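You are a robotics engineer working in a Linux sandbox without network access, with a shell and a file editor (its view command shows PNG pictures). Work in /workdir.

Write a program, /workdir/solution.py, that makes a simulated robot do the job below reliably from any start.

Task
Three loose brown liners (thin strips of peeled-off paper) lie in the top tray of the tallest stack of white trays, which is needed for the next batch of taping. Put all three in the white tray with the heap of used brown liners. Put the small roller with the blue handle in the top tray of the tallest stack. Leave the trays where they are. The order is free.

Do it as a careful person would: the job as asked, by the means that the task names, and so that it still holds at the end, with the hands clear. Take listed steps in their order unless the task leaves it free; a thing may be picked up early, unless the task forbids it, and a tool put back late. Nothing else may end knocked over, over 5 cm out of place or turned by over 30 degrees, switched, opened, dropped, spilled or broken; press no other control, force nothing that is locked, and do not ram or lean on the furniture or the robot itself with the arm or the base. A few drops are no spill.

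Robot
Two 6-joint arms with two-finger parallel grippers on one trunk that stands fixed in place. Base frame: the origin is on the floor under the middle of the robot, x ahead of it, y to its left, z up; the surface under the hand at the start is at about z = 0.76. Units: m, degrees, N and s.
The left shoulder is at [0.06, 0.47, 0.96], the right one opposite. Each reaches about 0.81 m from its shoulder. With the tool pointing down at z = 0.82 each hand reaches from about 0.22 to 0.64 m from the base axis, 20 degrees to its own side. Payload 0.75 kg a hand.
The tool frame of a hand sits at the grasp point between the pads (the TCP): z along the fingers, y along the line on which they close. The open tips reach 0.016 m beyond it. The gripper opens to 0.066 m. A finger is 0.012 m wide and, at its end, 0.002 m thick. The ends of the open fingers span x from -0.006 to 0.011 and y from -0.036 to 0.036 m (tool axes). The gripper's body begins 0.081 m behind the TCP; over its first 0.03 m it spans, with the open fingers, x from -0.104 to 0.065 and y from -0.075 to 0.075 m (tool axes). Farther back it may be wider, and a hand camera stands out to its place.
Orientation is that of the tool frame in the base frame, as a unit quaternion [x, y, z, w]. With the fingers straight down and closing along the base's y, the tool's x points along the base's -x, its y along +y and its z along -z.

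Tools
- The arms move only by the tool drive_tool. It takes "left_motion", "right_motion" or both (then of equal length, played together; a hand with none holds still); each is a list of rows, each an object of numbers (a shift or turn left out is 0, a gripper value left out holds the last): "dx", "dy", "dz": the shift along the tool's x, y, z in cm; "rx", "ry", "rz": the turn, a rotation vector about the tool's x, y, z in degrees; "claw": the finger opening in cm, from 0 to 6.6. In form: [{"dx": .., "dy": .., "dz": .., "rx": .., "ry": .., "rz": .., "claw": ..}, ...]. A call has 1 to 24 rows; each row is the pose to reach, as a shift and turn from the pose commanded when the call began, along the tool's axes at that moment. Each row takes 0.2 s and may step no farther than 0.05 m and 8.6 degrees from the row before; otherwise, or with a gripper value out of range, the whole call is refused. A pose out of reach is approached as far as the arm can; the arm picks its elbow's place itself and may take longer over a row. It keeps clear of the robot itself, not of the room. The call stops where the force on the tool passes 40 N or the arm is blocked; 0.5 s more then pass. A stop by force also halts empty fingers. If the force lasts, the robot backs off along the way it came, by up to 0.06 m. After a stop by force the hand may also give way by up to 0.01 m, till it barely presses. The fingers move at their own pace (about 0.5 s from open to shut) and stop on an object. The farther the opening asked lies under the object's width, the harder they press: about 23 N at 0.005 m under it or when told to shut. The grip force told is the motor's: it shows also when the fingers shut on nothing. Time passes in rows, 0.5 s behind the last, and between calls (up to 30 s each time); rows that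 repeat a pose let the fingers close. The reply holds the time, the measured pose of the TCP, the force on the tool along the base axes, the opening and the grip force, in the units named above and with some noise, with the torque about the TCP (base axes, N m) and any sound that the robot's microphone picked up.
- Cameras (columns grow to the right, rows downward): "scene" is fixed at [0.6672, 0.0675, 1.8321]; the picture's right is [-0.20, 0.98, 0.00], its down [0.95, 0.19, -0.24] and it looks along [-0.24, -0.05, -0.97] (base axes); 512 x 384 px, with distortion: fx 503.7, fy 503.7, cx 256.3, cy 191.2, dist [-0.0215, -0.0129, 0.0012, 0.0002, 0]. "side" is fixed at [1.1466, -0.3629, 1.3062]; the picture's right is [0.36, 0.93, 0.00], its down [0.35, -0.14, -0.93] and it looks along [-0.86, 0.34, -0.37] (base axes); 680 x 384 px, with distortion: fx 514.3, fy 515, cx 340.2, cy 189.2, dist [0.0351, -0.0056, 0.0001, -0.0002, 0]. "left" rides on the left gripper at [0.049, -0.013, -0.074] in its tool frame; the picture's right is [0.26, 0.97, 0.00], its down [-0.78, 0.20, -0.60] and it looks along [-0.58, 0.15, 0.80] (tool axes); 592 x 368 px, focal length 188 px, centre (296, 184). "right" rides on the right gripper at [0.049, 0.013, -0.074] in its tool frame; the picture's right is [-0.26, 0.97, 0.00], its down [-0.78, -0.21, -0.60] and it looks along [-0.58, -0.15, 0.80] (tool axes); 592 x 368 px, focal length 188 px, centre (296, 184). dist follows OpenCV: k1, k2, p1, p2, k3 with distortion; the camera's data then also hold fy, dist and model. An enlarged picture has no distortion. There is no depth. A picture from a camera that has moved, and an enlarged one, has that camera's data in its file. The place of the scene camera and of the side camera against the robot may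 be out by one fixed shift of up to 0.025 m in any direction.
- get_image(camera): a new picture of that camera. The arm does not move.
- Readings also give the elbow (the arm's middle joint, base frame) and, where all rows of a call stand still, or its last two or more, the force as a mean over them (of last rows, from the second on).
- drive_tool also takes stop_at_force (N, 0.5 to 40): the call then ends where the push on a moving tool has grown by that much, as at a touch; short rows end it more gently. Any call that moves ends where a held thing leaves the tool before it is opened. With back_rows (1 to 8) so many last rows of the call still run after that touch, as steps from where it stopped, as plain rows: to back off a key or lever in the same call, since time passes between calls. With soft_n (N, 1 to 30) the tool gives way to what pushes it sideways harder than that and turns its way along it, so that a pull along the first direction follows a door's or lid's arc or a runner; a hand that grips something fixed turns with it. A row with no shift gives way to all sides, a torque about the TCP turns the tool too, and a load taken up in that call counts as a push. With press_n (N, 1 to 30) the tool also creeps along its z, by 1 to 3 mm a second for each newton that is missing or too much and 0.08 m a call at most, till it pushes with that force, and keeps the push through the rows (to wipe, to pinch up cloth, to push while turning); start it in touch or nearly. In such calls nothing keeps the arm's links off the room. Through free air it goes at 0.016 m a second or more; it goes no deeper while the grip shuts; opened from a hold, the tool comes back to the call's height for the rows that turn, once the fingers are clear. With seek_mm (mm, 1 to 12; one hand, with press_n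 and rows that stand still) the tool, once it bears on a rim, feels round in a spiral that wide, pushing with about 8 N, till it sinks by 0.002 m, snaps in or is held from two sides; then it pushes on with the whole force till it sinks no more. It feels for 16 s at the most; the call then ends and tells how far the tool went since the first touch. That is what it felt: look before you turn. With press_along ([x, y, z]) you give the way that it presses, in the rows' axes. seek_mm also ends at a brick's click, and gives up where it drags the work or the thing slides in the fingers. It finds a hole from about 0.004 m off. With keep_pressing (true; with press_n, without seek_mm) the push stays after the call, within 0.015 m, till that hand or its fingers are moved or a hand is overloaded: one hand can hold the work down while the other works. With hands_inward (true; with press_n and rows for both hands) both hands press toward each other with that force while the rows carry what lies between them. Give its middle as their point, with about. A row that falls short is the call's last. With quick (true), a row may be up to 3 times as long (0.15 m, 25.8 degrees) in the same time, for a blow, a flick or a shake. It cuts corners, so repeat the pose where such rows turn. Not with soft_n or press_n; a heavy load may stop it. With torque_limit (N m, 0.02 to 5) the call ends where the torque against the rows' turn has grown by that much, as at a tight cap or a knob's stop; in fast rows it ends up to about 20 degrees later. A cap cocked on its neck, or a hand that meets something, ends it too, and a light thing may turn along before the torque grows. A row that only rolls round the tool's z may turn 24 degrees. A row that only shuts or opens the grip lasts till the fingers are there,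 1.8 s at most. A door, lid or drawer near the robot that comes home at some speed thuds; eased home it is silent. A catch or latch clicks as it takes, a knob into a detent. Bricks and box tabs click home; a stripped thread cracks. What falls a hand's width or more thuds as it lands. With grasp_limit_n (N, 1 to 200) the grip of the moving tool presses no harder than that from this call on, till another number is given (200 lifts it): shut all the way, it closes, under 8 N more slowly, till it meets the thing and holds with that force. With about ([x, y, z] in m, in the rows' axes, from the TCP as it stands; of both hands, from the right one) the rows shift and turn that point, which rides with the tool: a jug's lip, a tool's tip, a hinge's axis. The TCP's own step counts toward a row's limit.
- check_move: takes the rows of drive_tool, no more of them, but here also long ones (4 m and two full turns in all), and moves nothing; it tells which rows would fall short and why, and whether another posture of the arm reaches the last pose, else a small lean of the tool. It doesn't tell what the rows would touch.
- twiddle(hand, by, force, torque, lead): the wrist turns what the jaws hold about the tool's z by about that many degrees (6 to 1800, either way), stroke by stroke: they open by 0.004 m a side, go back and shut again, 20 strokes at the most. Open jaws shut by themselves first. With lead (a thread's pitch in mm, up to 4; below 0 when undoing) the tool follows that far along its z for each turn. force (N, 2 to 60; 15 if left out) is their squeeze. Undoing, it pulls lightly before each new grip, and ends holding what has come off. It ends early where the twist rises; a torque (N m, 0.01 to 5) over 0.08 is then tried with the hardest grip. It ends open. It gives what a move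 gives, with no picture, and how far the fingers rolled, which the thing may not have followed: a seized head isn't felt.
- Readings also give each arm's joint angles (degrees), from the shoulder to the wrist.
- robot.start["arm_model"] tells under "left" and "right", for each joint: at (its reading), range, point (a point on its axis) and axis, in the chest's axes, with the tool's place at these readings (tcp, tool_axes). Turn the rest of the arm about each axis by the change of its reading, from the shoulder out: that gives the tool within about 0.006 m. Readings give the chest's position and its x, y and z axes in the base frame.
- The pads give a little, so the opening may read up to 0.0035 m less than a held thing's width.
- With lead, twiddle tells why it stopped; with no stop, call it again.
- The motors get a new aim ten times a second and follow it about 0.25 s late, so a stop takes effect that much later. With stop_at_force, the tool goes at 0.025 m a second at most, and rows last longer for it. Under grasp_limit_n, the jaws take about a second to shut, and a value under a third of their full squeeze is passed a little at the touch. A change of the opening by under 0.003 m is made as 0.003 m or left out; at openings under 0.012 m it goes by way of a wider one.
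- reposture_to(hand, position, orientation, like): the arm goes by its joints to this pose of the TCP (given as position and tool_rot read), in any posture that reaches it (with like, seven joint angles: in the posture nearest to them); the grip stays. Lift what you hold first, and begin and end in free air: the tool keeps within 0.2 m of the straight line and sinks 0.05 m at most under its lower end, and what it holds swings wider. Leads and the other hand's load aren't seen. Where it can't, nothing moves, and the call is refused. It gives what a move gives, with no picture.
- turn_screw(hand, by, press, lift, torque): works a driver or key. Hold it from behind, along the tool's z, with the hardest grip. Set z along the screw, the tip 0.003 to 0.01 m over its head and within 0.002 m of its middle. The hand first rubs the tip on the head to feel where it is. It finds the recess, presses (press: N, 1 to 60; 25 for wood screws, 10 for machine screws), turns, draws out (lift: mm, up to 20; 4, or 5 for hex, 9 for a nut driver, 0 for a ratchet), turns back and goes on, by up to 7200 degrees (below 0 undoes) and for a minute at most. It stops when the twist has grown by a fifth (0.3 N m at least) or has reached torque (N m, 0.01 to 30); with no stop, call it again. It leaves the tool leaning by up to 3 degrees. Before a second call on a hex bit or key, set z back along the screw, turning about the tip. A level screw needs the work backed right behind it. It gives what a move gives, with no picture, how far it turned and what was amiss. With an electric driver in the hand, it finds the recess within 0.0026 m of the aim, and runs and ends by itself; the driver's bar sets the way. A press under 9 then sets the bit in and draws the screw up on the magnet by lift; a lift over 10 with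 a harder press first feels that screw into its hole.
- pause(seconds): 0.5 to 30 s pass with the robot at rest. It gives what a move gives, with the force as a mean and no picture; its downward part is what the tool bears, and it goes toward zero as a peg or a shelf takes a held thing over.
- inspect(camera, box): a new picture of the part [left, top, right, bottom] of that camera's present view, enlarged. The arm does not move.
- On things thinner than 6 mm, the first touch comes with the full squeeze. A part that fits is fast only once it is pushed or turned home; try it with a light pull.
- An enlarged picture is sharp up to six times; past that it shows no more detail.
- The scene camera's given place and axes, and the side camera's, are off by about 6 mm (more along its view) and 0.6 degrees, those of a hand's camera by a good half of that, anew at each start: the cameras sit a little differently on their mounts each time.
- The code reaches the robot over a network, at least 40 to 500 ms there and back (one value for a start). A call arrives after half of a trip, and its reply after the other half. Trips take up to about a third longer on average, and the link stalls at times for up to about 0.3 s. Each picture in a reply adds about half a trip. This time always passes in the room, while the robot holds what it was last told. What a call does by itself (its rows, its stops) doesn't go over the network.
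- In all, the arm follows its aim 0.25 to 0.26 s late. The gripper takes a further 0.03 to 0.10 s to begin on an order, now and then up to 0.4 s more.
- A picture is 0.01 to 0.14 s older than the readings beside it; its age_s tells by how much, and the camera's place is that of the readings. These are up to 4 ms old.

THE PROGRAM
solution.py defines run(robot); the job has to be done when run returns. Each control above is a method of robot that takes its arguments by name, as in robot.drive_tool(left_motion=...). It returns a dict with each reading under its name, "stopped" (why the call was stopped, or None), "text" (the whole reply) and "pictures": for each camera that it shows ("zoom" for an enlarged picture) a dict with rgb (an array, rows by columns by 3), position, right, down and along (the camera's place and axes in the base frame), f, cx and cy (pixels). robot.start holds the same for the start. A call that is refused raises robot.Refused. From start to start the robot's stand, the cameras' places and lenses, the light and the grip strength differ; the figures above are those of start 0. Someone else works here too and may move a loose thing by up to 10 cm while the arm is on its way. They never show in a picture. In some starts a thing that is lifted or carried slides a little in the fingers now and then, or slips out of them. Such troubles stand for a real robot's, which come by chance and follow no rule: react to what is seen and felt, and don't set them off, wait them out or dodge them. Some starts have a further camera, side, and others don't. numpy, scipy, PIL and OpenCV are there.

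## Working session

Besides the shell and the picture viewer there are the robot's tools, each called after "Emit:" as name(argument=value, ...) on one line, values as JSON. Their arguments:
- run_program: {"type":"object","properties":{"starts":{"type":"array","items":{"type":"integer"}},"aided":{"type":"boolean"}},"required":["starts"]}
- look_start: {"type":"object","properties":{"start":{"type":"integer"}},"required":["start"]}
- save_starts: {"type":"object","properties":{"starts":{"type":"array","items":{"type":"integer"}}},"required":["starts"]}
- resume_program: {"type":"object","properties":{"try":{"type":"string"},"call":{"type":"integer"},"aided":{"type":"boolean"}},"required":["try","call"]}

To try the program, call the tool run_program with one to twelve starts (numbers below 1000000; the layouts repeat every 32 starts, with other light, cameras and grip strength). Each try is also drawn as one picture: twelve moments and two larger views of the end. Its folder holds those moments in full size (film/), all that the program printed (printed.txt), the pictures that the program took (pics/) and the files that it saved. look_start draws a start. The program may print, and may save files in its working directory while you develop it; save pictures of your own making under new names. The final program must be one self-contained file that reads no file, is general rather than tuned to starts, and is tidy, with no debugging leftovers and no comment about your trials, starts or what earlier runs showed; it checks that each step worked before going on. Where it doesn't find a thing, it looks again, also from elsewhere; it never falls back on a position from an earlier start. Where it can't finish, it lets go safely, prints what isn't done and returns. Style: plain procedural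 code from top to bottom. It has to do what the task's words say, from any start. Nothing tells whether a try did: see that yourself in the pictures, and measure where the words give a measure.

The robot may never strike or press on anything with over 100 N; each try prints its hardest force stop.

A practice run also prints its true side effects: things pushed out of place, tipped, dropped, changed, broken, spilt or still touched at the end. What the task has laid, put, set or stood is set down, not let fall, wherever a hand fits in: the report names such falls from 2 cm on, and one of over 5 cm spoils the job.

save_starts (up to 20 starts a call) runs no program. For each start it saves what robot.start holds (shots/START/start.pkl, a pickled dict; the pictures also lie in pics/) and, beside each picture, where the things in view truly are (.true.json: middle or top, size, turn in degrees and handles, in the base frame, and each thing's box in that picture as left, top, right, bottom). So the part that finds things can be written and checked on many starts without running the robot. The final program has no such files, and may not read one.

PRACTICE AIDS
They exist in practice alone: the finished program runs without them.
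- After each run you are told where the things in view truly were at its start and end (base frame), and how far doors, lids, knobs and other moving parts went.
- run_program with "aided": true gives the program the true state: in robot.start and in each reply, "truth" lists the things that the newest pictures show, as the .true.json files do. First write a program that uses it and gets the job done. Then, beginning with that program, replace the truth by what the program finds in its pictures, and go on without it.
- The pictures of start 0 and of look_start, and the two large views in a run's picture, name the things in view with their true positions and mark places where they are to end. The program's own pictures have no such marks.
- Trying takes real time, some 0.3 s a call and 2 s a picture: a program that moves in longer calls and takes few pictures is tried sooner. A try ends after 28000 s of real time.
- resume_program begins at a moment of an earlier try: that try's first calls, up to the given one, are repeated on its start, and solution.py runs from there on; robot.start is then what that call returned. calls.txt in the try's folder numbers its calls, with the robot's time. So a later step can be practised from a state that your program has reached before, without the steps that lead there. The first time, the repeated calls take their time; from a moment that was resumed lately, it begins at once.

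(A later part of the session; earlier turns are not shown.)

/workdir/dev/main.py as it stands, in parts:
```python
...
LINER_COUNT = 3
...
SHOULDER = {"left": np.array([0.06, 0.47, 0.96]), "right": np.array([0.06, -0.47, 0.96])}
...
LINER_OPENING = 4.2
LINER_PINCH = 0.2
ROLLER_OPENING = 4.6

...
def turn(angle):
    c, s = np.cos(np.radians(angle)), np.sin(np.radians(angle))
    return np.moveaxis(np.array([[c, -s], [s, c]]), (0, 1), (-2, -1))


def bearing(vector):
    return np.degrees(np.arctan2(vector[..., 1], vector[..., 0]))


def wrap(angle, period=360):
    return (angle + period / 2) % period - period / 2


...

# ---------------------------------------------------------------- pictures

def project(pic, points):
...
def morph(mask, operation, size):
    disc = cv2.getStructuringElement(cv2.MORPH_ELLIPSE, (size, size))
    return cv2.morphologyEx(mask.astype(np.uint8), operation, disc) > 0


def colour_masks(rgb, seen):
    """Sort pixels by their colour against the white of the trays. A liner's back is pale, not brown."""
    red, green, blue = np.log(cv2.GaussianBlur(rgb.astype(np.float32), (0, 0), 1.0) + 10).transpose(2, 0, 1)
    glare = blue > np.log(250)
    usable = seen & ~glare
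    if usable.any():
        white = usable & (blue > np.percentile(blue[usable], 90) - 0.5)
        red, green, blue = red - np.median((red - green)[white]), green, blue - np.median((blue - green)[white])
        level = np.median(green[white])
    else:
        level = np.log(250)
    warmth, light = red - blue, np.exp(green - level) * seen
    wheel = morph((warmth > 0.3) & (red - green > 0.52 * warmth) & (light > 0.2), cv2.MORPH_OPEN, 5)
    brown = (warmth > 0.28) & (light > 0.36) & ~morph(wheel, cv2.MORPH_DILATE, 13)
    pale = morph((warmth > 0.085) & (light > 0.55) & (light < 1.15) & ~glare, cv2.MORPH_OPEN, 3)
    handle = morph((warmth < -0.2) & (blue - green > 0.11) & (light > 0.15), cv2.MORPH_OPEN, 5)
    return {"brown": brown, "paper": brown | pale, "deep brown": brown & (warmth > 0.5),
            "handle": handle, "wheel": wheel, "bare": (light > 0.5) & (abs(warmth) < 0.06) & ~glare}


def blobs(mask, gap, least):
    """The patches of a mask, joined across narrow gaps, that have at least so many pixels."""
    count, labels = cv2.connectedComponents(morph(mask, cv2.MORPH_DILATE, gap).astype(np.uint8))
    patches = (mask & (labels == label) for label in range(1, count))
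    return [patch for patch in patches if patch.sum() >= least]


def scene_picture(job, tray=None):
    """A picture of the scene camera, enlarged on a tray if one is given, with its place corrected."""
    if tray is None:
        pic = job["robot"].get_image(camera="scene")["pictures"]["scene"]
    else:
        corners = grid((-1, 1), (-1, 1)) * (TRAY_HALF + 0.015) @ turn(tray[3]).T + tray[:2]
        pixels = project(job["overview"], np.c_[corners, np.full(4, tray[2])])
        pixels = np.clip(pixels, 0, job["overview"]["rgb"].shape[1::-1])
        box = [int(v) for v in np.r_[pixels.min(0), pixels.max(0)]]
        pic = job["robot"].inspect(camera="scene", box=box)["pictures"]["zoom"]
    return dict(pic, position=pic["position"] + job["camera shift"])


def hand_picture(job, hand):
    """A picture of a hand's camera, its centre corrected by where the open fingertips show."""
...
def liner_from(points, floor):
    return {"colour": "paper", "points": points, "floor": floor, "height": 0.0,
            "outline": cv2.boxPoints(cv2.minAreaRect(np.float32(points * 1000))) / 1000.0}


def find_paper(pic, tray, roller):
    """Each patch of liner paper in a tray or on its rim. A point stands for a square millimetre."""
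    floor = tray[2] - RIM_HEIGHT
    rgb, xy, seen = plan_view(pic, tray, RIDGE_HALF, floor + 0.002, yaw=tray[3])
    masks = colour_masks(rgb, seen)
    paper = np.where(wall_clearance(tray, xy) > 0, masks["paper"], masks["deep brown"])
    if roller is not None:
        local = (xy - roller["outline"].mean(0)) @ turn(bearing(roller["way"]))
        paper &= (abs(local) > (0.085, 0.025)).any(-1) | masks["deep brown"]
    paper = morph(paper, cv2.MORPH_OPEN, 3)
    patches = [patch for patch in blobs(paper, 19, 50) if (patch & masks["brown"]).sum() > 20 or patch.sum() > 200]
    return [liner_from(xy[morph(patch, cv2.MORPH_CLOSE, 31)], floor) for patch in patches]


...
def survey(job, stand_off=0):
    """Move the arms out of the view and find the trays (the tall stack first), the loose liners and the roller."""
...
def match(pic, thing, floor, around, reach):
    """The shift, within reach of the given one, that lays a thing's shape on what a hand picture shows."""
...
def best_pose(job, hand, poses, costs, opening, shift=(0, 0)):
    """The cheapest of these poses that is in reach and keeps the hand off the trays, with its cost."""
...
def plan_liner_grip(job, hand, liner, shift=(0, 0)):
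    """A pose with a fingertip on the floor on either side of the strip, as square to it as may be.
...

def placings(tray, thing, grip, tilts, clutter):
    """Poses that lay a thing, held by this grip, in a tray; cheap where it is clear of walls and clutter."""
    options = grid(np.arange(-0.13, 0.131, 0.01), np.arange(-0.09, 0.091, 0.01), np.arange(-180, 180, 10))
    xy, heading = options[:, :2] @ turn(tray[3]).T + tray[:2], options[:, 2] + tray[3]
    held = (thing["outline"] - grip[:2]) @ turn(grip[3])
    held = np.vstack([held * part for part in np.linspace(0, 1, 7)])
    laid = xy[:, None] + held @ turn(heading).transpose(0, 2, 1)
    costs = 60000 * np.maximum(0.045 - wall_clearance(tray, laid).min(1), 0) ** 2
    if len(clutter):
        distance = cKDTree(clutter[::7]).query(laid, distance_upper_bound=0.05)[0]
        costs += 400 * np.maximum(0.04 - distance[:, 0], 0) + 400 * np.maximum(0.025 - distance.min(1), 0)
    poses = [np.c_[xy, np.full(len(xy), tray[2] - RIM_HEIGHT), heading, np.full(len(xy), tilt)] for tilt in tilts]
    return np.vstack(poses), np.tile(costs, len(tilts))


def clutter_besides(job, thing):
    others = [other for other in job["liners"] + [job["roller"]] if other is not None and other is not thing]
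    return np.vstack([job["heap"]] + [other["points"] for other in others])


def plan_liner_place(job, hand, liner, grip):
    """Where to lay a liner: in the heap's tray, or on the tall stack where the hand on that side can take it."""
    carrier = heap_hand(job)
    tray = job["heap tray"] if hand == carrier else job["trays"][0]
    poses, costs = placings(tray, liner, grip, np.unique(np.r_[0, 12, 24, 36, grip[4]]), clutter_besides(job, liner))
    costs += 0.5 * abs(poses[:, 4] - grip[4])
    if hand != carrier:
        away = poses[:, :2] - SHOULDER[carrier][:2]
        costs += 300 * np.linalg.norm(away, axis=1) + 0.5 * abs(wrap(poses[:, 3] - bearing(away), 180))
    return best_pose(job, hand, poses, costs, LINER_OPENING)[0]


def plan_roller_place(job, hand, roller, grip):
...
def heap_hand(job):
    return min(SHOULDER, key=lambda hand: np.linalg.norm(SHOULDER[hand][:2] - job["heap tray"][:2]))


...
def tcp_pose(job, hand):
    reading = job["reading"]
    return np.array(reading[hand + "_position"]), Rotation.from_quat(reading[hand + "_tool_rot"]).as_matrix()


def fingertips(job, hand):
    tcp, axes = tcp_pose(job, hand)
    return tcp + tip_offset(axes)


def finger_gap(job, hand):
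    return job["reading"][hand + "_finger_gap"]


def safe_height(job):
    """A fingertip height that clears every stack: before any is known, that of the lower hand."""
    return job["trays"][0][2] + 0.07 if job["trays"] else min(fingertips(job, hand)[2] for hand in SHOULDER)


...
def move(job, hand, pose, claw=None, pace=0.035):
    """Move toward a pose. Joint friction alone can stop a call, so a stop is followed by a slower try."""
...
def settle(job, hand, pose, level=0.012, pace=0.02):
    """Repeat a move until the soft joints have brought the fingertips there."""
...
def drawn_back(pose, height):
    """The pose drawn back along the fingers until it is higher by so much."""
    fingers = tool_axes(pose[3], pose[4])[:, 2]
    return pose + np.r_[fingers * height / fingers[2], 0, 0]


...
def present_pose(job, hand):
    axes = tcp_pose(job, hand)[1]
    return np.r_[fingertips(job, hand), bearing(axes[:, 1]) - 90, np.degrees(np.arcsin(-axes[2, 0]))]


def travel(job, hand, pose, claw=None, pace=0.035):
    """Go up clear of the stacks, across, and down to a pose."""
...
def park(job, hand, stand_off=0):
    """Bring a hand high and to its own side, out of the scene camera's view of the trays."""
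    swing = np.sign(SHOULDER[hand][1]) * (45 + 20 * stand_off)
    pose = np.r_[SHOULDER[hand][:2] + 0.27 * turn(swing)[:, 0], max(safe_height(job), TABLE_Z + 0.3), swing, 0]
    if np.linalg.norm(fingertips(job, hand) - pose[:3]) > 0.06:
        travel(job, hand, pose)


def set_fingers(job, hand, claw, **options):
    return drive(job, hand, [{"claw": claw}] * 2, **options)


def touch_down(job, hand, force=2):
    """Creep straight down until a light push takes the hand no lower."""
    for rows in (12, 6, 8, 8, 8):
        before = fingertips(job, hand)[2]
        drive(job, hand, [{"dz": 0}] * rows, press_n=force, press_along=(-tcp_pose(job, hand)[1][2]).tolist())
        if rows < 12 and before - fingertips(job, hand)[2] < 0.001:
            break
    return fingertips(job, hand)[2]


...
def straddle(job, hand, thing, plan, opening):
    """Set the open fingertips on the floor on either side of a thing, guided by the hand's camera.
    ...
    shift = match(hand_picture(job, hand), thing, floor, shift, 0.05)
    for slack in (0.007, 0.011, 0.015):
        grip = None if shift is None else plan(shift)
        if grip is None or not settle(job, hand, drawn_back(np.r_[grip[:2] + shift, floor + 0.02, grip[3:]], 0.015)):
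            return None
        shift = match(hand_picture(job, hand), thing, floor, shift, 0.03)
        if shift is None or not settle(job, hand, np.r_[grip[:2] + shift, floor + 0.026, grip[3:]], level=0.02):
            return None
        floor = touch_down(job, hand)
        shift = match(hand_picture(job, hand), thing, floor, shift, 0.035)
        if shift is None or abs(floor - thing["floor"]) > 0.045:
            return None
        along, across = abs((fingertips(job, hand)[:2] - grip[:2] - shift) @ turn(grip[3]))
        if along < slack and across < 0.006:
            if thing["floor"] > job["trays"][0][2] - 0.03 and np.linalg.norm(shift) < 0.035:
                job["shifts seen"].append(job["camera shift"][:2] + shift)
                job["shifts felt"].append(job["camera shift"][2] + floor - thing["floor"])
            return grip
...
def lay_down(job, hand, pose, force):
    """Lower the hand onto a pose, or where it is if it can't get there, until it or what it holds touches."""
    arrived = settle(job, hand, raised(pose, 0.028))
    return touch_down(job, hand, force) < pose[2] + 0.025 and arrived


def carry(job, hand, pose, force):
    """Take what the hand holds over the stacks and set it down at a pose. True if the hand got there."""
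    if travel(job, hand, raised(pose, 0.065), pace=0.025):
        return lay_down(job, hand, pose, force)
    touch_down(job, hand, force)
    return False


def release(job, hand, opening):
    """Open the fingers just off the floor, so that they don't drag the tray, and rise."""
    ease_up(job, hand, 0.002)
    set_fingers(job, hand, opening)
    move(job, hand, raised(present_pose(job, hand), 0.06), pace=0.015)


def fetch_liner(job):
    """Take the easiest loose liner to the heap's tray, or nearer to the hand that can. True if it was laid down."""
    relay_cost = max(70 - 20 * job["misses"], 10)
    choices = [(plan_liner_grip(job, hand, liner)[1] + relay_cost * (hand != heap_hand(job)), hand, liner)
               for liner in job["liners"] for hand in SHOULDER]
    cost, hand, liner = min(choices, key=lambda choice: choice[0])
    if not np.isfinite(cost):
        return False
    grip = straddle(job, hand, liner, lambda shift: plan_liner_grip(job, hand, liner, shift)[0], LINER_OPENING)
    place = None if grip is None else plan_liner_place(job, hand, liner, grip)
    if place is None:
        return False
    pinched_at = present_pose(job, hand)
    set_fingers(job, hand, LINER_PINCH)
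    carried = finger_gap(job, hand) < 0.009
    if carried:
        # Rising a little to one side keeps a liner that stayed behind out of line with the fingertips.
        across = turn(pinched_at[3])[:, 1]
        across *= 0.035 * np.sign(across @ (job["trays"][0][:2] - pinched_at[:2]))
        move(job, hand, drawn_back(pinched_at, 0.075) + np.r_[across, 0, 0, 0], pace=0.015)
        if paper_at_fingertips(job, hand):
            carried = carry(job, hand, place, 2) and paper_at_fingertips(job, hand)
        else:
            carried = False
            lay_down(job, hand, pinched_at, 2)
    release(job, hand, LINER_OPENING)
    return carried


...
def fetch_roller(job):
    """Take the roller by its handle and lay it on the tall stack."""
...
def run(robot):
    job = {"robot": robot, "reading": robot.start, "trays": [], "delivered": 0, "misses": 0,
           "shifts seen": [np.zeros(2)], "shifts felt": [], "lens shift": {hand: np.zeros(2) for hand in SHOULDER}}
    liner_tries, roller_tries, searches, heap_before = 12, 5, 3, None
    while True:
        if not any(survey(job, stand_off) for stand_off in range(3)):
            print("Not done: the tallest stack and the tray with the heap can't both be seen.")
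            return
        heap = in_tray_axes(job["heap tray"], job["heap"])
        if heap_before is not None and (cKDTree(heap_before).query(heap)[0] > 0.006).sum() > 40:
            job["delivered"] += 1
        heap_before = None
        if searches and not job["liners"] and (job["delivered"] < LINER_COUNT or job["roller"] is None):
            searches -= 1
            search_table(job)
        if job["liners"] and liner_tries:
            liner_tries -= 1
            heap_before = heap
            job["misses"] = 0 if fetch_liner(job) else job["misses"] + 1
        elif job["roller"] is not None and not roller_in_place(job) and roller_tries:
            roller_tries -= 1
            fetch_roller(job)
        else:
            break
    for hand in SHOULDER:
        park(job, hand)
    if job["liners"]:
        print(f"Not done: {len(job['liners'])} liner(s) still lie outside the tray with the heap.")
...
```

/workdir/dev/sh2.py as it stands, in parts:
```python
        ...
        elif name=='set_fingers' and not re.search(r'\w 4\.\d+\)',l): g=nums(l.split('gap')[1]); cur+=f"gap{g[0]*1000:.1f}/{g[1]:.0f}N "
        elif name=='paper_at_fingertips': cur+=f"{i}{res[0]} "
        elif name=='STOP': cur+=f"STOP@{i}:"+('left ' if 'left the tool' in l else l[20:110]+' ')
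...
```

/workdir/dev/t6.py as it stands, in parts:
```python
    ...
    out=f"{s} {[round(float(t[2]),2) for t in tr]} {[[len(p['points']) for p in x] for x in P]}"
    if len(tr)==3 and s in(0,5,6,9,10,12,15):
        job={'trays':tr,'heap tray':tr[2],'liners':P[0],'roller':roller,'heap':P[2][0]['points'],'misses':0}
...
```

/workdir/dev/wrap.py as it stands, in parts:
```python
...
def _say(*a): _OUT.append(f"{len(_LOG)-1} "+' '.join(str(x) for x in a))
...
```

View /workdir/view/a.png

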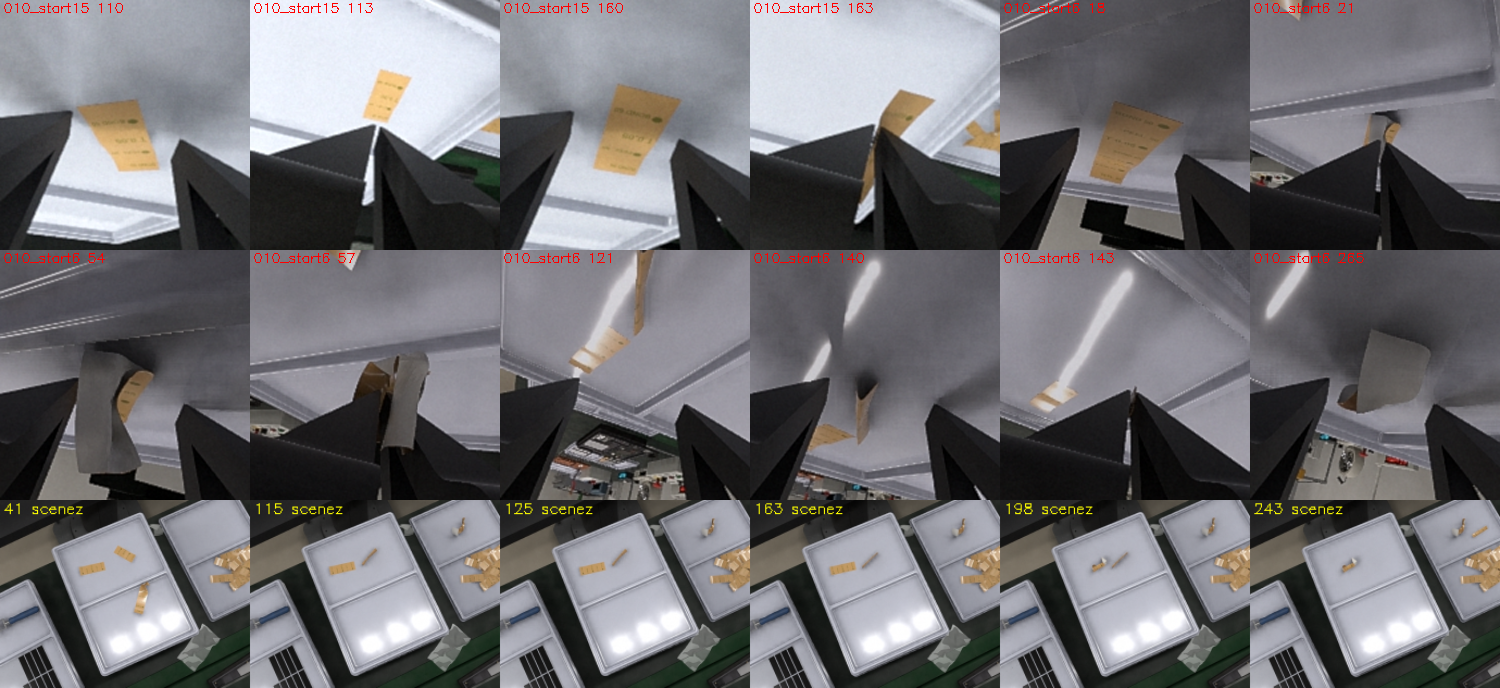

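```bash
cd /workdir && cat > dev/ed.py <<'E'
s=open('/workdir/dev/main.py').read()
def rep(a,b):
    global s
    assert s.count(a)==1,(s.count(a),a); s=s.replace(a,b)
def func(name,new):
    global s
    i=s.index('def '+name+'('); j=s.index('\n\n\n',i) if '\n\n\n' in s[i:] else len(s)-1
    s=s[:i]+new.strip('\n')+s[j:]
def save(): open('/workdir/dev/main.py','w').write(s)
E
python - <<'E'
import sys; sys.path.insert(0,'dev')
from ed import *
rep("LINER_PINCH = 0.2\n","LINER_PINCH = 0.25\n")
rep('"bare": (light > 0.5) & (abs(warmth) < 0.06) & ~glare}','"bare": (light > 0.5) & (light < 1.15) & (abs(warmth) < 0.06) & ~glare}')
rep('''    patches = [patch for patch in blobs(paper, 19, 50) if (patch & masks["brown"]).sum() > 20 or patch.sum() > 200]
    return [liner_from(xy[morph(patch, cv2.MORPH_CLOSE, 31)], floor) for patch in patches]''',
'''    patches = blobs(paper | morph(paper, cv2.MORPH_CLOSE, 31) & ~masks["bare"], 7, 50)
    return [liner_from(xy[morph(patch, cv2.MORPH_CLOSE, 15)], floor) for patch in patches
            if (patch & masks["brown"]).sum() > 20 or (patch & paper).sum() > 200]''')
func('paper_at_fingertips','''
def left_behind(job, hand, liner, spot):
    """Whether the hand's camera shows no paper at the fingertips, and the liner on the floor near a spot."""
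    pic = hand_picture(job, hand)
    tcp, axes = tcp_pose(job, hand)
    column, row = np.round(project(pic, tcp + axes @ (0.011, 0, 0.012))).astype(int)
    view = pic["rgb"][:row + 30]
    paper = colour_masks(view, np.ones(view.shape[:2], bool))["paper"]
    if paper[row - 14:row + 22, column - 12:column + 12].sum() > 10:
        return False
    return match(pic, liner, spot[2], spot[:2] - liner["points"].mean(0), 0.05) is not None
''')
func('fetch_liner','''
def fetch_liner(job):
    """Take the easiest loose liner to the heap's tray, or nearer to the hand that can."""
    relay_cost = max(90 - 25 * job["misses"], 15) if job["relays"] < LINER_COUNT else 300
    choices = [(plan_liner_grip(job, hand, liner)[1] + relay_cost * (hand != heap_hand(job)), hand, liner)
               for liner in job["liners"] for hand in SHOULDER]
    cost, hand, liner = min(choices, key=lambda choice: choice[0])
    if not np.isfinite(cost):
        return
    grip = straddle(job, hand, liner, lambda shift: plan_liner_grip(job, hand, liner, shift)[0], LINER_OPENING)
    place = None if grip is None else plan_liner_place(job, hand, liner, grip)
    job["misses"] += 1
    if place is None:
        return
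    spot = present_pose(job, hand)
    set_fingers(job, hand, LINER_PINCH)
    if finger_gap(job, hand) < 0.009:
        # Rising to one side keeps a liner that stays behind out of line with the fingertips.
        across = turn(spot[3])[:, 1]
        across *= 0.035 * np.sign(across @ (SHOULDER[hand][:2] - spot[:2]))
        move(job, hand, drawn_back(spot, 0.075) + np.r_[across, 0, 0, 0], pace=0.015)
        if left_behind(job, hand, liner, spot):
            lay_down(job, hand, spot, 2)
        elif carry(job, hand, place, 2) and hand != heap_hand(job):
            job["relays"], job["misses"] = job["relays"] + 1, 0
    release(job, hand, LINER_OPENING)
''')
rep('''            job["misses"] = 0 if fetch_liner(job) else job["misses"] + 1
''','''            fetch_liner(job)
''')
rep('''            job["delivered"] += 1
''','''            job["delivered"], job["misses"] = job["delivered"] + 1, 0
''')
rep('"delivered": 0, "misses": 0,','"delivered": 0, "misses": 0, "relays": 0,')
rep("floor = touch_down(job, hand)\n",'floor = touch_down(job, hand, 4 if job["misses"] else 2)\n')
rep("def touch_down(job, hand, force=2):","def touch_down(job, hand, force):")
rep("def placings(tray, thing, grip, tilts, clutter):","def placings(tray, thing, grip, tilts, clutter, margin=0.045):")
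rep("np.maximum(0.045 - wall_clearance","np.maximum(margin - wall_clearance")
func('plan_liner_place','''
def plan_liner_place(job, hand, liner, grip):
    """Where to lay a liner: in the heap's tray, or on the tall stack where the hand on that side can take it."""
    tilts, clutter = np.unique(np.r_[0, 12, 24, 36, grip[4]]), clutter_besides(job, liner)
    if hand == heap_hand(job):
        poses, costs = placings(job["heap tray"], liner, grip, tilts, clutter)
    else:
        poses, costs = placings(job["trays"][0], liner, grip, tilts, clutter, 0.03)
        away = poses[:, :2] - SHOULDER[heap_hand(job)][:2]
        costs = 2 * costs + 600 * np.linalg.norm(away, axis=1) + 0.3 * abs(wrap(poses[:, 3] - bearing(away), 180))
    return best_pose(job, hand, poses, costs + 0.5 * abs(poses[:, 4] - grip[4]), LINER_OPENING)[0]
''')
save()
E
cat > dev/drop.py <<'E'

# ---- dev: drop experiment. variants chosen from the start's right hand x reading
def _work(robot):
    job = {"robot": robot, "reading": robot.start, "trays": [], "delivered": 0, "misses": 0, "relays": 0,
           "shifts seen": [np.zeros(2)], "shifts felt": [], "lens shift": {hand: np.zeros(2) for hand in SHOULDER}}
    survey(job); tray=job['trays'][0]
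    key=min(VAR,key=lambda k:np.linalg.norm(np.array(k)-robot.start['right_position']))
    ly,ry=VAR[key]
    oc=globals()['carry']
    def fake(job,hand,pose,force):
        p=present_pose(job,hand); xy=tray[:2]+turn(wrap(tray[3],180))@np.array([-0.075,ly if hand=='left' else ry])
        q=np.r_[xy,safe_height(job),p[3:]]
        travel(job,hand,q,pace=0.025); settle(job,hand,q); set_fingers(job,hand,4.0); robot.pause(seconds=1.5); return False
    globals()['carry']=fake
    if ly: fetch_liner(job); park(job,'left')
    if ry: fetch_roller(job)
    globals()['carry']=oc
    survey(job); _say('DROPPED')
    for t,h,sg in ((ly,'left',1),(ry,'right',-1)):
        xy=tray[:2]+turn(wrap(tray[3],180))@np.array([-0.075,sg*0.2])
        px=project(job['overview'],np.r_[xy,0.8]); robot.inspect(camera='scene',box=[int(v) for v in np.clip(np.r_[px-55,px+55],0,[512,384,512,384])])
        travel(job,h,np.r_[xy+(0,sg*0.03),safe_height(job),-sg*60,0],6.6); hand_picture(job,h); park(job,h)
_run=_work
E
python - <<'E'
import pickle
V={}
for s,v in zip((1,3,7,11),((0.15,-0.19),(0.165,-0.17),(0.18,-0.15),(0.195,-0.13))):
    V[tuple(pickle.load(open(f'/workdir/shots/{s}/start.pkl','rb'))['right_position'])]=v
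open('/workdir/dev/var.py','w').write(f'VAR={V}\n')
E
cat dev/main.py dev/wrap.py dev/var.py dev/drop.py > solution.py; python -c "import solution"; sed -i 's/if len(tr)==3 and s in(0,5,6,9,10,12,15)/if 0/' dev/t6.py; python dev/t6.py
```

```text
0 [0.94, 0.82, 0.79] [[1478, 1808, 2664], [], [13970]] 1.3s
1 [0.94, 0.82, 0.78] [[1507, 921, 2662], [], [14382]] 1.4s
2 [0.93, 0.82, 0.77] [[1271, 1783, 2498], [], [13891]] 1.3s
3 [0.93, 0.8, 0.77] [[1480, 1766, 2568], [], [14270]] 1.6s
4 [0.94, 0.83, 0.78] [[1529, 1815, 1625], [], [14448]] 1.3s
5 [0.93, 0.81, 0.77] [[1469, 1825, 2674], [], [13567]] 1.3s
6 [0.93, 0.82, 0.77] [[1780, 1249, 2263], [], [14118]] 1.4s
7 [0.94, 0.81] [[1569, 1718, 2798], []] 2.0s
8 [0.95, 0.93, 0.81, 0.77] [[], [1493, 1781, 2546], [], [13758]] 1.6s
9 [0.93, 0.81, 0.77] [[1478, 1675, 2635], [], [14015]] 1.3s
10 [0.93, 0.82, 0.76] [[1536, 1810, 2283], [], [14181]] 1.7s
11 [0.93, 0.82, 0.78] [[1480, 1828, 2713], [], [13787]] 1.3s
12 [0.95, 0.83, 0.79] [[1477, 1781, 2401], [], [14027]] 1.3s
13 [0.98, 0.94, 0.82, 0.78] [[], [1569, 1905, 2768], [], [14319]] 1.4s
14 [0.94, 0.83, 0.78] [[1432, 1801, 2600], [], [13964]] 1.5s
15 [0.94, 0.83, 0.78] [[1461, 1735, 2717], [], [14368]] 1.4s
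16 [0.98, 0.94, 0.82, 0.79] [[], [1577, 1925, 2792], [], [14519]] 1.4s
17 [0.93, 0.81, 0.76] [[1291, 1702, 2752], [], [14936]] 1.4s
18 [0.97, 0.93, 0.81, 0.78] [[], [1572, 1951, 2835], [], [14461]] 1.5s
19 [0.93, 0.93, 0.81, 0.78] [[], [1576, 1804, 2483], [], [14001]] 1.4s
```

Emit:
run_program(starts=[1,3,7,11], aided=true)

```text
start 1: the program ran to its end; ended at 123 s after 64 calls; force stops 0; side effects: roller was dropped, not set down; tape roller was let fall 18 cm into its place; picture: runs/011_start1/film.png
truly, at the start (base frame, m): used liner middle [0.392, 0.023, 0.92], its own corners [[0.409, 0.046, 0.922], [0.364, 0.018, 0.92], [0.376, -0.001, 0.92], [0.421, 0.027, 0.922]], 100% lying open; liner tray middle [0.482, 0.299, 0.768], turned -93.0 degrees; used liner middle [0.551, 0.006, 0.921], its own corners [[0.509, 0.035, 0.919], [0.576, -0.037, 0.926], [0.592, -0.023, 0.926], [0.525, 0.05, 0.919]], 100% lying open; used liner middle [0.388, -0.067, 0.921], its own corners [[0.386, -0.033, 0.92], [0.37, -0.095, 0.924], [0.391, -0.1, 0.924], [0.407, -0.039, 0.92]], 100% lying open; tape roller middle [0.388, -0.313, 0.811], turned -92.0 degrees; work tray middle [0.472, -0.023, 0.925], turned -94.0 degrees; battery tray middle [0.471, -0.023, 0.912], turned -94.0 degrees; battery tray middle [0.472, -0.023, 0.899], turned -94.0 degrees; battery tray middle [0.473, -0.023, 0.886], turned -94.0 degrees; battery tray middle [0.473, -0.023, 0.873], turned -94.0 degrees; battery tray middle [0.473, -0.023, 0.86], turned -94.0 degrees; battery tray middle [0.472, -0.023, 0.847], turned -95.0 degrees; battery tray middle [0.473, -0.023, 0.834], turned -95.0 degrees; battery tray middle [0.474, -0.023, 0.821], turned -94.0 degrees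; battery tray middle [0.473, -0.023, 0.808], turned -95.0 degrees; battery tray middle [0.472, -0.023, 0.795], turned -94.0 degrees
truly, at the end (base frame, m): used liner middle [0.411, 0.166, 0.774], its own corners [[0.411, 0.141, 0.766], [0.415, 0.186, 0.793], [0.42, 0.19, 0.783], [0.413, 0.143, 0.761]], 57% lying open; liner tray middle [0.482, 0.299, 0.768], turned -93.0 degrees; used liner middle [0.553, 0.005, 0.921], its own corners [[0.512, 0.034, 0.919], [0.578, -0.039, 0.926], [0.595, -0.024, 0.926], [0.528, 0.049, 0.919]], 100% lying open; used liner middle [0.391, -0.069, 0.921], its own corners [[0.389, -0.035, 0.92], [0.373, -0.096, 0.924], [0.394, -0.102, 0.924], [0.41, -0.041, 0.92]], 100% lying open; tape roller middle [0.373, -0.182, 0.827], turned 90.0 degrees; work tray middle [0.475, -0.025, 0.925], turned -95.0 degrees; swollen battery pack middle [0.457, -0.566, 0.765], turned 0.0 degrees; large tray middle [0.539, 0.666, 0.795], turned -90.0 degrees; large battery tray middle [0.538, 0.667, 0.781], turned -90.0 degrees; laid tape strip middle [0.509, -0.527, 0.766], turned 0.0 degrees; large battery tray middle [0.537, 0.667, 0.768], turned -90.0 degrees; side tray middle [0.205, 0.849, 0.698], turned -6.0 degrees; lead of pack b one one one middle [0.531, -0.504, 0.762], turned to -0.0 degrees (shut 0.0, open 90.0); finished tray middle [0.466, -0.357, 0.807], turned -89.0 degrees
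truly, parts that move: roller wheel turns from 0 (shut) to 360 (open) degrees: -0 at the start, -0.7 to 8266.3 on the way, 8266.3 at the end; lead of pack b one one one turns from 0 (shut) to 90 (open) degrees: -0 at the start, -0 to -0 on the way, -0 at the end; left margin of the part-used tape sheet turns from 0 (shut) to 90 (open) degrees: -0 at the start, -0 to -0 on the way, -0 at the end

start 3: the program ran to its end; ended at 136 s after 64 calls; force stops 0; side effects: roller was dropped, not set down; tape roller was let fall 23 cm into its place; picture: runs/011_start3/film.png
truly, at the start (base frame, m): used liner middle [0.346, 0.039, 0.92], its own corners [[0.362, 0.062, 0.922], [0.317, 0.034, 0.92], [0.329, 0.015, 0.92], [0.374, 0.044, 0.922]], 100% lying open; liner tray middle [0.43, 0.316, 0.768], turned -92.0 degrees; used liner middle [0.504, 0.025, 0.921], its own corners [[0.462, 0.054, 0.919], [0.53, -0.018, 0.926], [0.546, -0.003, 0.926], [0.478, 0.069, 0.919]], 100% lying open; used liner middle [0.343, -0.051, 0.921], its own corners [[0.34, -0.017, 0.92], [0.325, -0.079, 0.924], [0.346, -0.084, 0.924], [0.361, -0.022, 0.92]], 100% lying open; tape roller middle [0.346, -0.297, 0.811], turned -92.0 degrees; work tray middle [0.426, -0.006, 0.925], turned -93.0 degrees; battery tray middle [0.425, -0.006, 0.912], turned -93.0 degrees; battery tray middle [0.426, -0.005, 0.899], turned -93.0 degrees; battery tray middle [0.427, -0.005, 0.886], turned -93.0 degrees; battery tray middle [0.427, -0.006, 0.873], turned -93.0 degrees; battery tray middle [0.427, -0.006, 0.86], turned -93.0 degrees; battery tray middle [0.426, -0.006, 0.847], turned -94.0 degrees; battery tray middle [0.427, -0.006, 0.834], turned -94.0 degrees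; battery tray middle [0.428, -0.006, 0.821], turned -93.0 degrees; used liner middle [0.479, 0.337, 0.772], its own corners [[0.46, 0.36, 0.771], [0.476, 0.308, 0.777], [0.497, 0.314, 0.776], [0.481, 0.366, 0.77]], 100% lying open; used liner middle [0.472, 0.365, 0.77], its own corners [[0.455, 0.392, 0.768], [0.469, 0.334, 0.776], [0.49, 0.339, 0.774], [0.476, 0.397, 0.767]], 100% lying open
truly, at the end (base frame, m): used liner middle [0.392, 0.167, 0.766], its own corners [[0.368, 0.165, 0.767], [0.411, 0.152, 0.761], [0.416, 0.16, 0.76], [0.382, 0.174, 0.779]], 46% lying open; liner tray middle [0.43, 0.316, 0.768], turned -92.0 degrees; used liner middle [0.507, 0.024, 0.921], its own corners [[0.464, 0.052, 0.919], [0.532, -0.02, 0.926], [0.548, -0.005, 0.926], [0.48, 0.067, 0.919]], 100% lying open; used liner middle [0.346, -0.052, 0.921], its own corners [[0.343, -0.019, 0.92], [0.327, -0.08, 0.924], [0.349, -0.086, 0.924], [0.364, -0.024, 0.92]], 100% lying open; tape roller middle [0.275, -0.148, 0.772], turned -4.0 degrees; work tray middle [0.429, -0.008, 0.925], turned -93.0 degrees; large tray middle [0.481, 0.685, 0.795], turned -89.0 degrees; swollen battery pack middle [0.42, -0.549, 0.765], turned 0.0 degrees; large battery tray middle [0.48, 0.685, 0.781], turned -89.0 degrees; lead of pack b one zero two middle [0.415, 0.919, 0.856], turned to -0.8 degrees (shut 0.0, open 90.0); laid tape strip middle [0.393, 0.943, 0.86], turned -93.0 degrees; large battery tray middle [0.479, 0.685, 0.768], turned -89.0 degrees; laid tape strip middle [0.471, -0.509, 0.766], turned 0.0 degrees; plain battery pack middle [0.357, 0.997, 0.857], turned -93.0 degrees; lead of pack b one one one middle [0.494, -0.485, 0.762], turned to -0.0 degrees (shut 0.0,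 open 90.0); left tray middle [0.464, 0.979, 0.859], turned -93.0 degrees
truly, parts that move: lead of pack b one zero two turns from 0 (shut) to 90 (open) degrees: -0.8 at the start, -0.8 to -0.8 on the way, -0.8 at the end; roller wheel turns from 0 (shut) to 360 (open) degrees: -0 at the start, -0.4 to 1.5 on the way, -0.4 at the end; left margin of the part-used tape sheet turns from 0 (shut) to 90 (open) degrees: -0 at the start, -0 to -0 on the way, -0 at the end; lead of pack b one one one turns from 0 (shut) to 90 (open) degrees: -0 at the start, -0 to -0 on the way, -0 at the end

start 7: the program ran to its end; ended at 118 s after 66 calls; force stops 0; side effects: tape roller was let fall 2 cm into its place; picture: runs/011_start7/film.png
truly, at the start (base frame, m): used liner middle [0.345, 0.009, 0.92], its own corners [[0.358, 0.034, 0.922], [0.317, 0.002, 0.92], [0.331, -0.016, 0.92], [0.372, 0.017, 0.922]], 100% lying open; liner tray middle [0.402, 0.294, 0.768], turned -86.0 degrees; used liner middle [0.504, 0.011, 0.921], its own corners [[0.459, 0.035, 0.919], [0.534, -0.029, 0.926], [0.548, -0.013, 0.926], [0.473, 0.052, 0.919]], 100% lying open; used liner middle [0.351, -0.08, 0.921], its own corners [[0.344, -0.047, 0.92], [0.335, -0.11, 0.924], [0.357, -0.113, 0.924], [0.366, -0.05, 0.92]], 100% lying open; tape roller middle [0.378, -0.324, 0.811], turned -86.0 degrees; work tray middle [0.429, -0.027, 0.925], turned -88.0 degrees; battery tray middle [0.428, -0.027, 0.912], turned -88.0 degrees; battery tray middle [0.429, -0.027, 0.899], turned -88.0 degrees; battery tray middle [0.43, -0.027, 0.886], turned -88.0 degrees; battery tray middle [0.43, -0.027, 0.873], turned -88.0 degrees; battery tray middle [0.43, -0.027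, 0.86], turned -88.0 degrees; battery tray middle [0.429, -0.027, 0.847], turned -88.0 degrees; battery tray middle [0.43, -0.027, 0.834], turned -88.0 degrees; battery tray middle [0.431, -0.027, 0.821], turned -88.0 degrees; battery tray middle [0.43, -0.027, 0.808], turned -88.0 degrees; battery tray middle [0.429, -0.027, 0.795], turned -88.0 degrees
truly, at the end (base frame, m): used liner middle [0.262, 0.125, 0.769], its own corners [[0.286, 0.117, 0.762], [0.245, 0.146, 0.773], [0.234, 0.131, 0.769], [0.283, 0.112, 0.76]], 65% lying open; liner tray middle [0.402, 0.294, 0.768], turned -86.0 degrees; used liner middle [0.503, 0.011, 0.92], its own corners [[0.458, 0.036, 0.919], [0.533, -0.029, 0.925], [0.547, -0.013, 0.925], [0.472, 0.052, 0.919]], 100% lying open; used liner middle [0.35, -0.08, 0.92], its own corners [[0.344, -0.047, 0.92], [0.335, -0.11, 0.923], [0.357, -0.113, 0.923], [0.365, -0.05, 0.92]], 100% lying open; tape roller middle [0.361, -0.336, 0.814], turned -88.0 degrees; work tray middle [0.428, -0.027, 0.925], turned -88.0 degrees; large tray middle [0.417, 0.665, 0.795], turned -84.0 degrees; large battery tray middle [0.416, 0.666, 0.781], turned -83.0 degrees; large battery tray middle [0.415, 0.666, 0.768], turned -83.0 degrees; roller wheel middle [0.361, -0.4, 0.819], turned to 17.0 degrees (shut 0.0, open 360.0); swollen battery pack middle [0.475, -0.568, 0.765], turned 6.0 degrees; laid tape strip middle [0.523, -0.523, 0.766], turned 6.0 degrees; lead of pack b one one one middle [0.543, -0.498, 0.762], turned to -0.0 degrees (shut 0.0, open 90.0); used liner middle [0.426, 0.37, 0.766], its own corners [[0.407, 0.401, 0.766], [0.423, 0.335, 0.769], [0.444, 0.34, 0.767], [0.428, 0.406, 0.763]], 100% lying open
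truly, parts that move: lead of pack b one zero two turns from 0 (shut) to 90 (open) degrees: -0.8 at the start, -0.8 to -0.8 on the way, -0.8 at the end; roller wheel turns from 0 (shut) to 360 (open) degrees: -0 at the start, -0 to 17 on the way, 17 at the end; left margin of the part-used tape sheet turns from 0 (shut) to 90 (open) degrees: -0 at the start, -0 to -0 on the way, -0 at the end; lead of pack b one one one turns from 0 (shut) to 90 (open) degrees: -0 at the start, -0 to -0 on the way, -0 at the end

start 11: the program ran to its end; ended at 140 s after 73 calls; force stops 0; side effects: roller was dropped, not set down; tape roller was let fall 18 cm into its place; picture: runs/011_start11/film.png
truly, at the start (base frame, m): used liner middle [0.386, 0.013, 0.92], its own corners [[0.399, 0.038, 0.922], [0.359, 0.005, 0.92], [0.373, -0.012, 0.92], [0.413, 0.022, 0.922]], 100% lying open; liner tray middle [0.434, 0.299, 0.768], turned -85.0 degrees; used liner middle [0.545, 0.02, 0.921], its own corners [[0.499, 0.043, 0.919], [0.576, -0.019, 0.926], [0.59, -0.002, 0.926], [0.513, 0.06, 0.919]], 100% lying open; used liner middle [0.395, -0.076, 0.921], its own corners [[0.387, -0.043, 0.92], [0.381, -0.106, 0.924], [0.403, -0.108, 0.924], [0.409, -0.045, 0.92]], 100% lying open; tape roller middle [0.43, -0.319, 0.811], turned -84.0 degrees; work tray middle [0.472, -0.021, 0.925], turned -86.0 degrees; battery tray middle [0.471, -0.021, 0.912], turned -86.0 degrees; battery tray middle [0.472, -0.02, 0.899], turned -86.0 degrees; battery tray middle [0.472, -0.02, 0.886], turned -86.0 degrees; battery tray middle [0.473, -0.02, 0.873], turned -86.0 degrees; battery tray middle [0.472, -0.02, 0.86], turned -86.0 degrees; battery tray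 middle [0.471, -0.02, 0.847], turned -86.0 degrees; used liner middle [0.469, 0.367, 0.77], its own corners [[0.453, 0.392, 0.767], [0.464, 0.339, 0.777], [0.485, 0.343, 0.776], [0.475, 0.397, 0.765]], 100% lying open; used liner middle [0.469, 0.353, 0.77], its own corners [[0.448, 0.377, 0.768], [0.47, 0.322, 0.776], [0.49, 0.33, 0.774], [0.469, 0.385, 0.767]], 100% lying open; used liner middle [0.455, 0.377, 0.766], its own corners [[0.435, 0.406, 0.766], [0.454, 0.342, 0.769], [0.475, 0.347, 0.767], [0.456, 0.412, 0.763]], 100% lying open; battery tray middle [0.472, -0.02, 0.834], turned -86.0 degrees
truly, at the end (base frame, m): used liner middle [0.388, 0.014, 0.92], its own corners [[0.401, 0.04, 0.922], [0.361, 0.006, 0.919], [0.375, -0.011, 0.919], [0.415, 0.023, 0.922]], 100% lying open; liner tray middle [0.434, 0.299, 0.768], turned -85.0 degrees; used liner middle [0.401, 0.135, 0.771], its own corners [[0.435, 0.113, 0.785], [0.382, 0.138, 0.788], [0.368, 0.137, 0.771], [0.417, 0.101, 0.784]], 60% lying open; used liner middle [0.398, -0.075, 0.92], its own corners [[0.39, -0.042, 0.92], [0.383, -0.105, 0.923], [0.405, -0.107, 0.923], [0.412, -0.044, 0.92]], 100% lying open; tape roller middle [0.411, -0.191, 0.827], turned -81.0 degrees; work tray middle [0.475, -0.019, 0.925], turned -85.0 degrees; large tray middle [0.436, 0.671, 0.795], turned -82.0 degrees; laid tape strip middle [0.316, 0.916, 0.86], turned -86.0 degrees; large battery tray middle [0.436, 0.672, 0.781], turned -82.0 degrees; large battery tray middle [0.435, 0.672, 0.768], turned -82.0 degrees; plain battery pack middle [0.273, 0.965, 0.857], turned -86.0 degrees; left tray middle [0.381, 0.96, 0.859], turned -86.0 degrees; battery tray middle [0.381, 0.96, 0.846], turned -86.0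 degrees; backing paper middle [0.273, 1.002, 0.862], its own corners [[0.297, 1.178, 0.815], [0.147, 0.864, 0.834], [0.247, 0.81, 0.869], [0.407, 1.128, 0.834]], 98% lying open; battery tray middle [0.38, 0.96, 0.833], turned -86.0 degrees; battery tray middle [0.381, 0.96, 0.82], turned -86.0 degrees
truly, parts that move: roller wheel turns from 0 (shut) to 360 (open) degrees: -0 at the start, -0.2 to 541.5 on the way, 541.5 at the end; lead of pack b one zero one turns from 0 (shut) to 90 (open) degrees: -0.8 at the start, -0.8 to -0.8 on the way, -0.8 at the end; left margin of the part-used tape sheet turns from 0 (shut) to 90 (open) degrees: -0 at the start, -0 to -0 on the way, -0 at the end
```

```bash
cd /workdir; python - <<'E'
import pickle,cv2,numpy as np
rows=[]
for s in (1,3,7,11):
    L=pickle.load(open(f'runs/011_start{s}/log.pkl','rb'))
    P=[(i,list(r['pictures'].values())[0]['rgb']) for i,(n,k,r) in enumerate(L) if n in('inspect','get_image')][-4:]
    ims=[]
    for i,p in P:
        if p.shape[1]>1.3*p.shape[0]: h,w=p.shape[:2]; p=p[:int(h*.7),int(w*.15):int(w*.85)]; im=cv2.resize(p[...,::-1],(400,250))
        else: im=cv2.resize(p[...,::-1],(250,250),interpolation=cv2.INTER_AREA)
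        im=np.ascontiguousarray(im); cv2.putText(im,f'{s}:{i}',(3,14),0,.5,(0,255,255)); ims.append(im)
    r=np.hstack(ims); rows.append(cv2.resize(r,(1300,250)))
cv2.imwrite('view/a.png',np.vstack(rows))
E
python dev/sh2.py runs/011_start7 runs/011_start11
```

```text
== runs/011_start7 
7 sur n3 td0.915 19 l (0.33,0.01 h-142 t0) gap2.1/1N => N
td0.802 44 r (0.37,-0.32 h94 t0) gap15.8/31N STOP@46:left => F
58 sur n2 
== runs/011_start11 
7 sur n3 td0.923 td0.923 28 l (0.54,0.02 h-40 t36) gap2.8/3N STOP@30:left => N
td0.804 51 r (0.43,-0.31 h96 t16) gap16.0/33N => F
65 sur n2 noroller 
```

View /workdir/view/a.png

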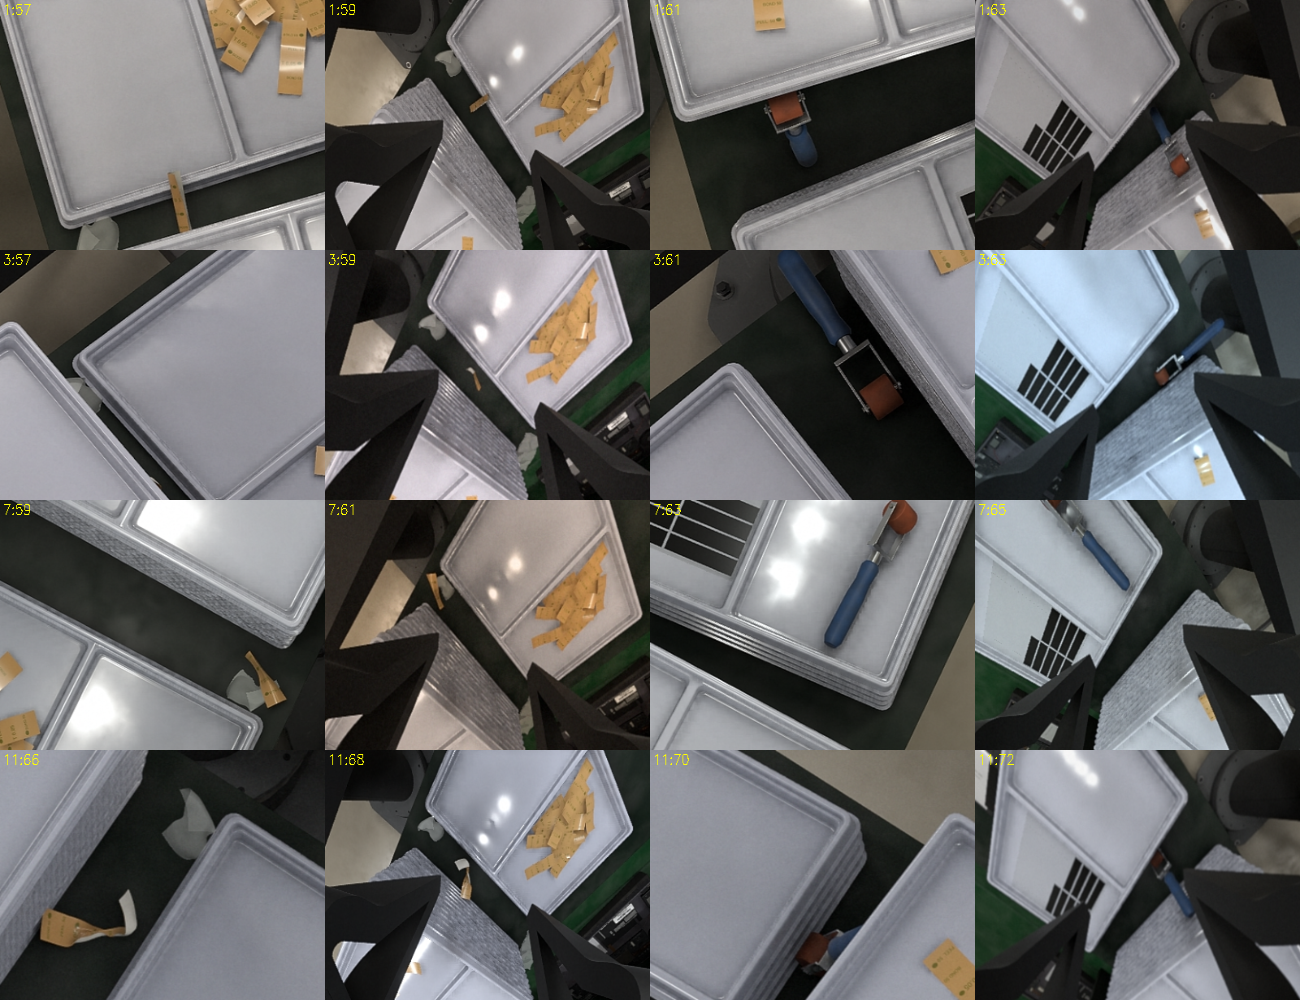

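```bash
cd /workdir
python - <<'E'
import pickle,cv2,numpy as np,sys; sys.path.insert(0,'dev')
from main import *
rows=[]
for s in (1,3,7,11):
    L=pickle.load(open(f'runs/011_start{s}/log.pkl','rb'))
    P=[(i,list(r['pictures'].values())[0]['rgb']) for i,(n,k,r) in enumerate(L) if n in('get_image',)][-2:]
    ims=[]
    for i,p in P:
        m=colour_masks(p,np.ones(p.shape[:2],bool)); p=p.copy()
        p[m['paper']]=(255,255,0); p[m['brown']]=(0,255,0); p[m['deep brown']]=(255,0,255); p[m['handle']]=(0,255,255); p[m['wheel']]=(255,0,0)
        h,w=p.shape[:2]; p=p[:int(h*.55),int(w*.25):int(w*.8)]; ims.append(cv2.resize(p[...,::-1],(360,225)))
    rows.append(np.vstack(ims))
cv2.imwrite('view/a.png',np.hstack(rows))
am=L[0][2]['arm_model']['left']; print({k:(v if k!='joints' else [j['range'] for j in v]) for k,v in am.items()} if isinstance(am,dict) else am)
E
```

```text
{'at': [10.94, 9.08, 0.0, 80.55, 0.02, 91.01, 10.83], 'range': [[-175.0, 175.0], [-104.0, 70.0], [0.0, 0.0], [2.0, 178.0], [-175.0, 175.0], [-105.0, 126.0], [-175.0, 175.0]], 'point': [[0.06, 0.47, -0.0481], [0.06, 0.47, 0.0], [0.06, 0.47, 0.0], [0.1642, 0.4498, 0.2868], [0.3606, 0.4119, 0.2881], [0.4588, 0.3929, 0.2888], [0.4576, 0.3931, 0.184]], 'axis': [[0.0, 0.0, -1.0], [0.1898, 0.9818, 0.0], [0.0, 0.0, 0.0], [0.1898, 0.9818, 0.0], [-0.9818, 0.1898, -0.0065], [0.1898, 0.9818, -0.0003], [0.0111, -0.0019, 0.9999]], 'slides': [False, False, False, False, False, False, False], 'tcp': [0.4566, 0.3933, 0.089], 'tool_axes': [[-0.9999, 0.0012, 0.0103], [0.0012, 1.0, 0.0018], [-0.0103, 0.0019, -0.9999]]}
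```

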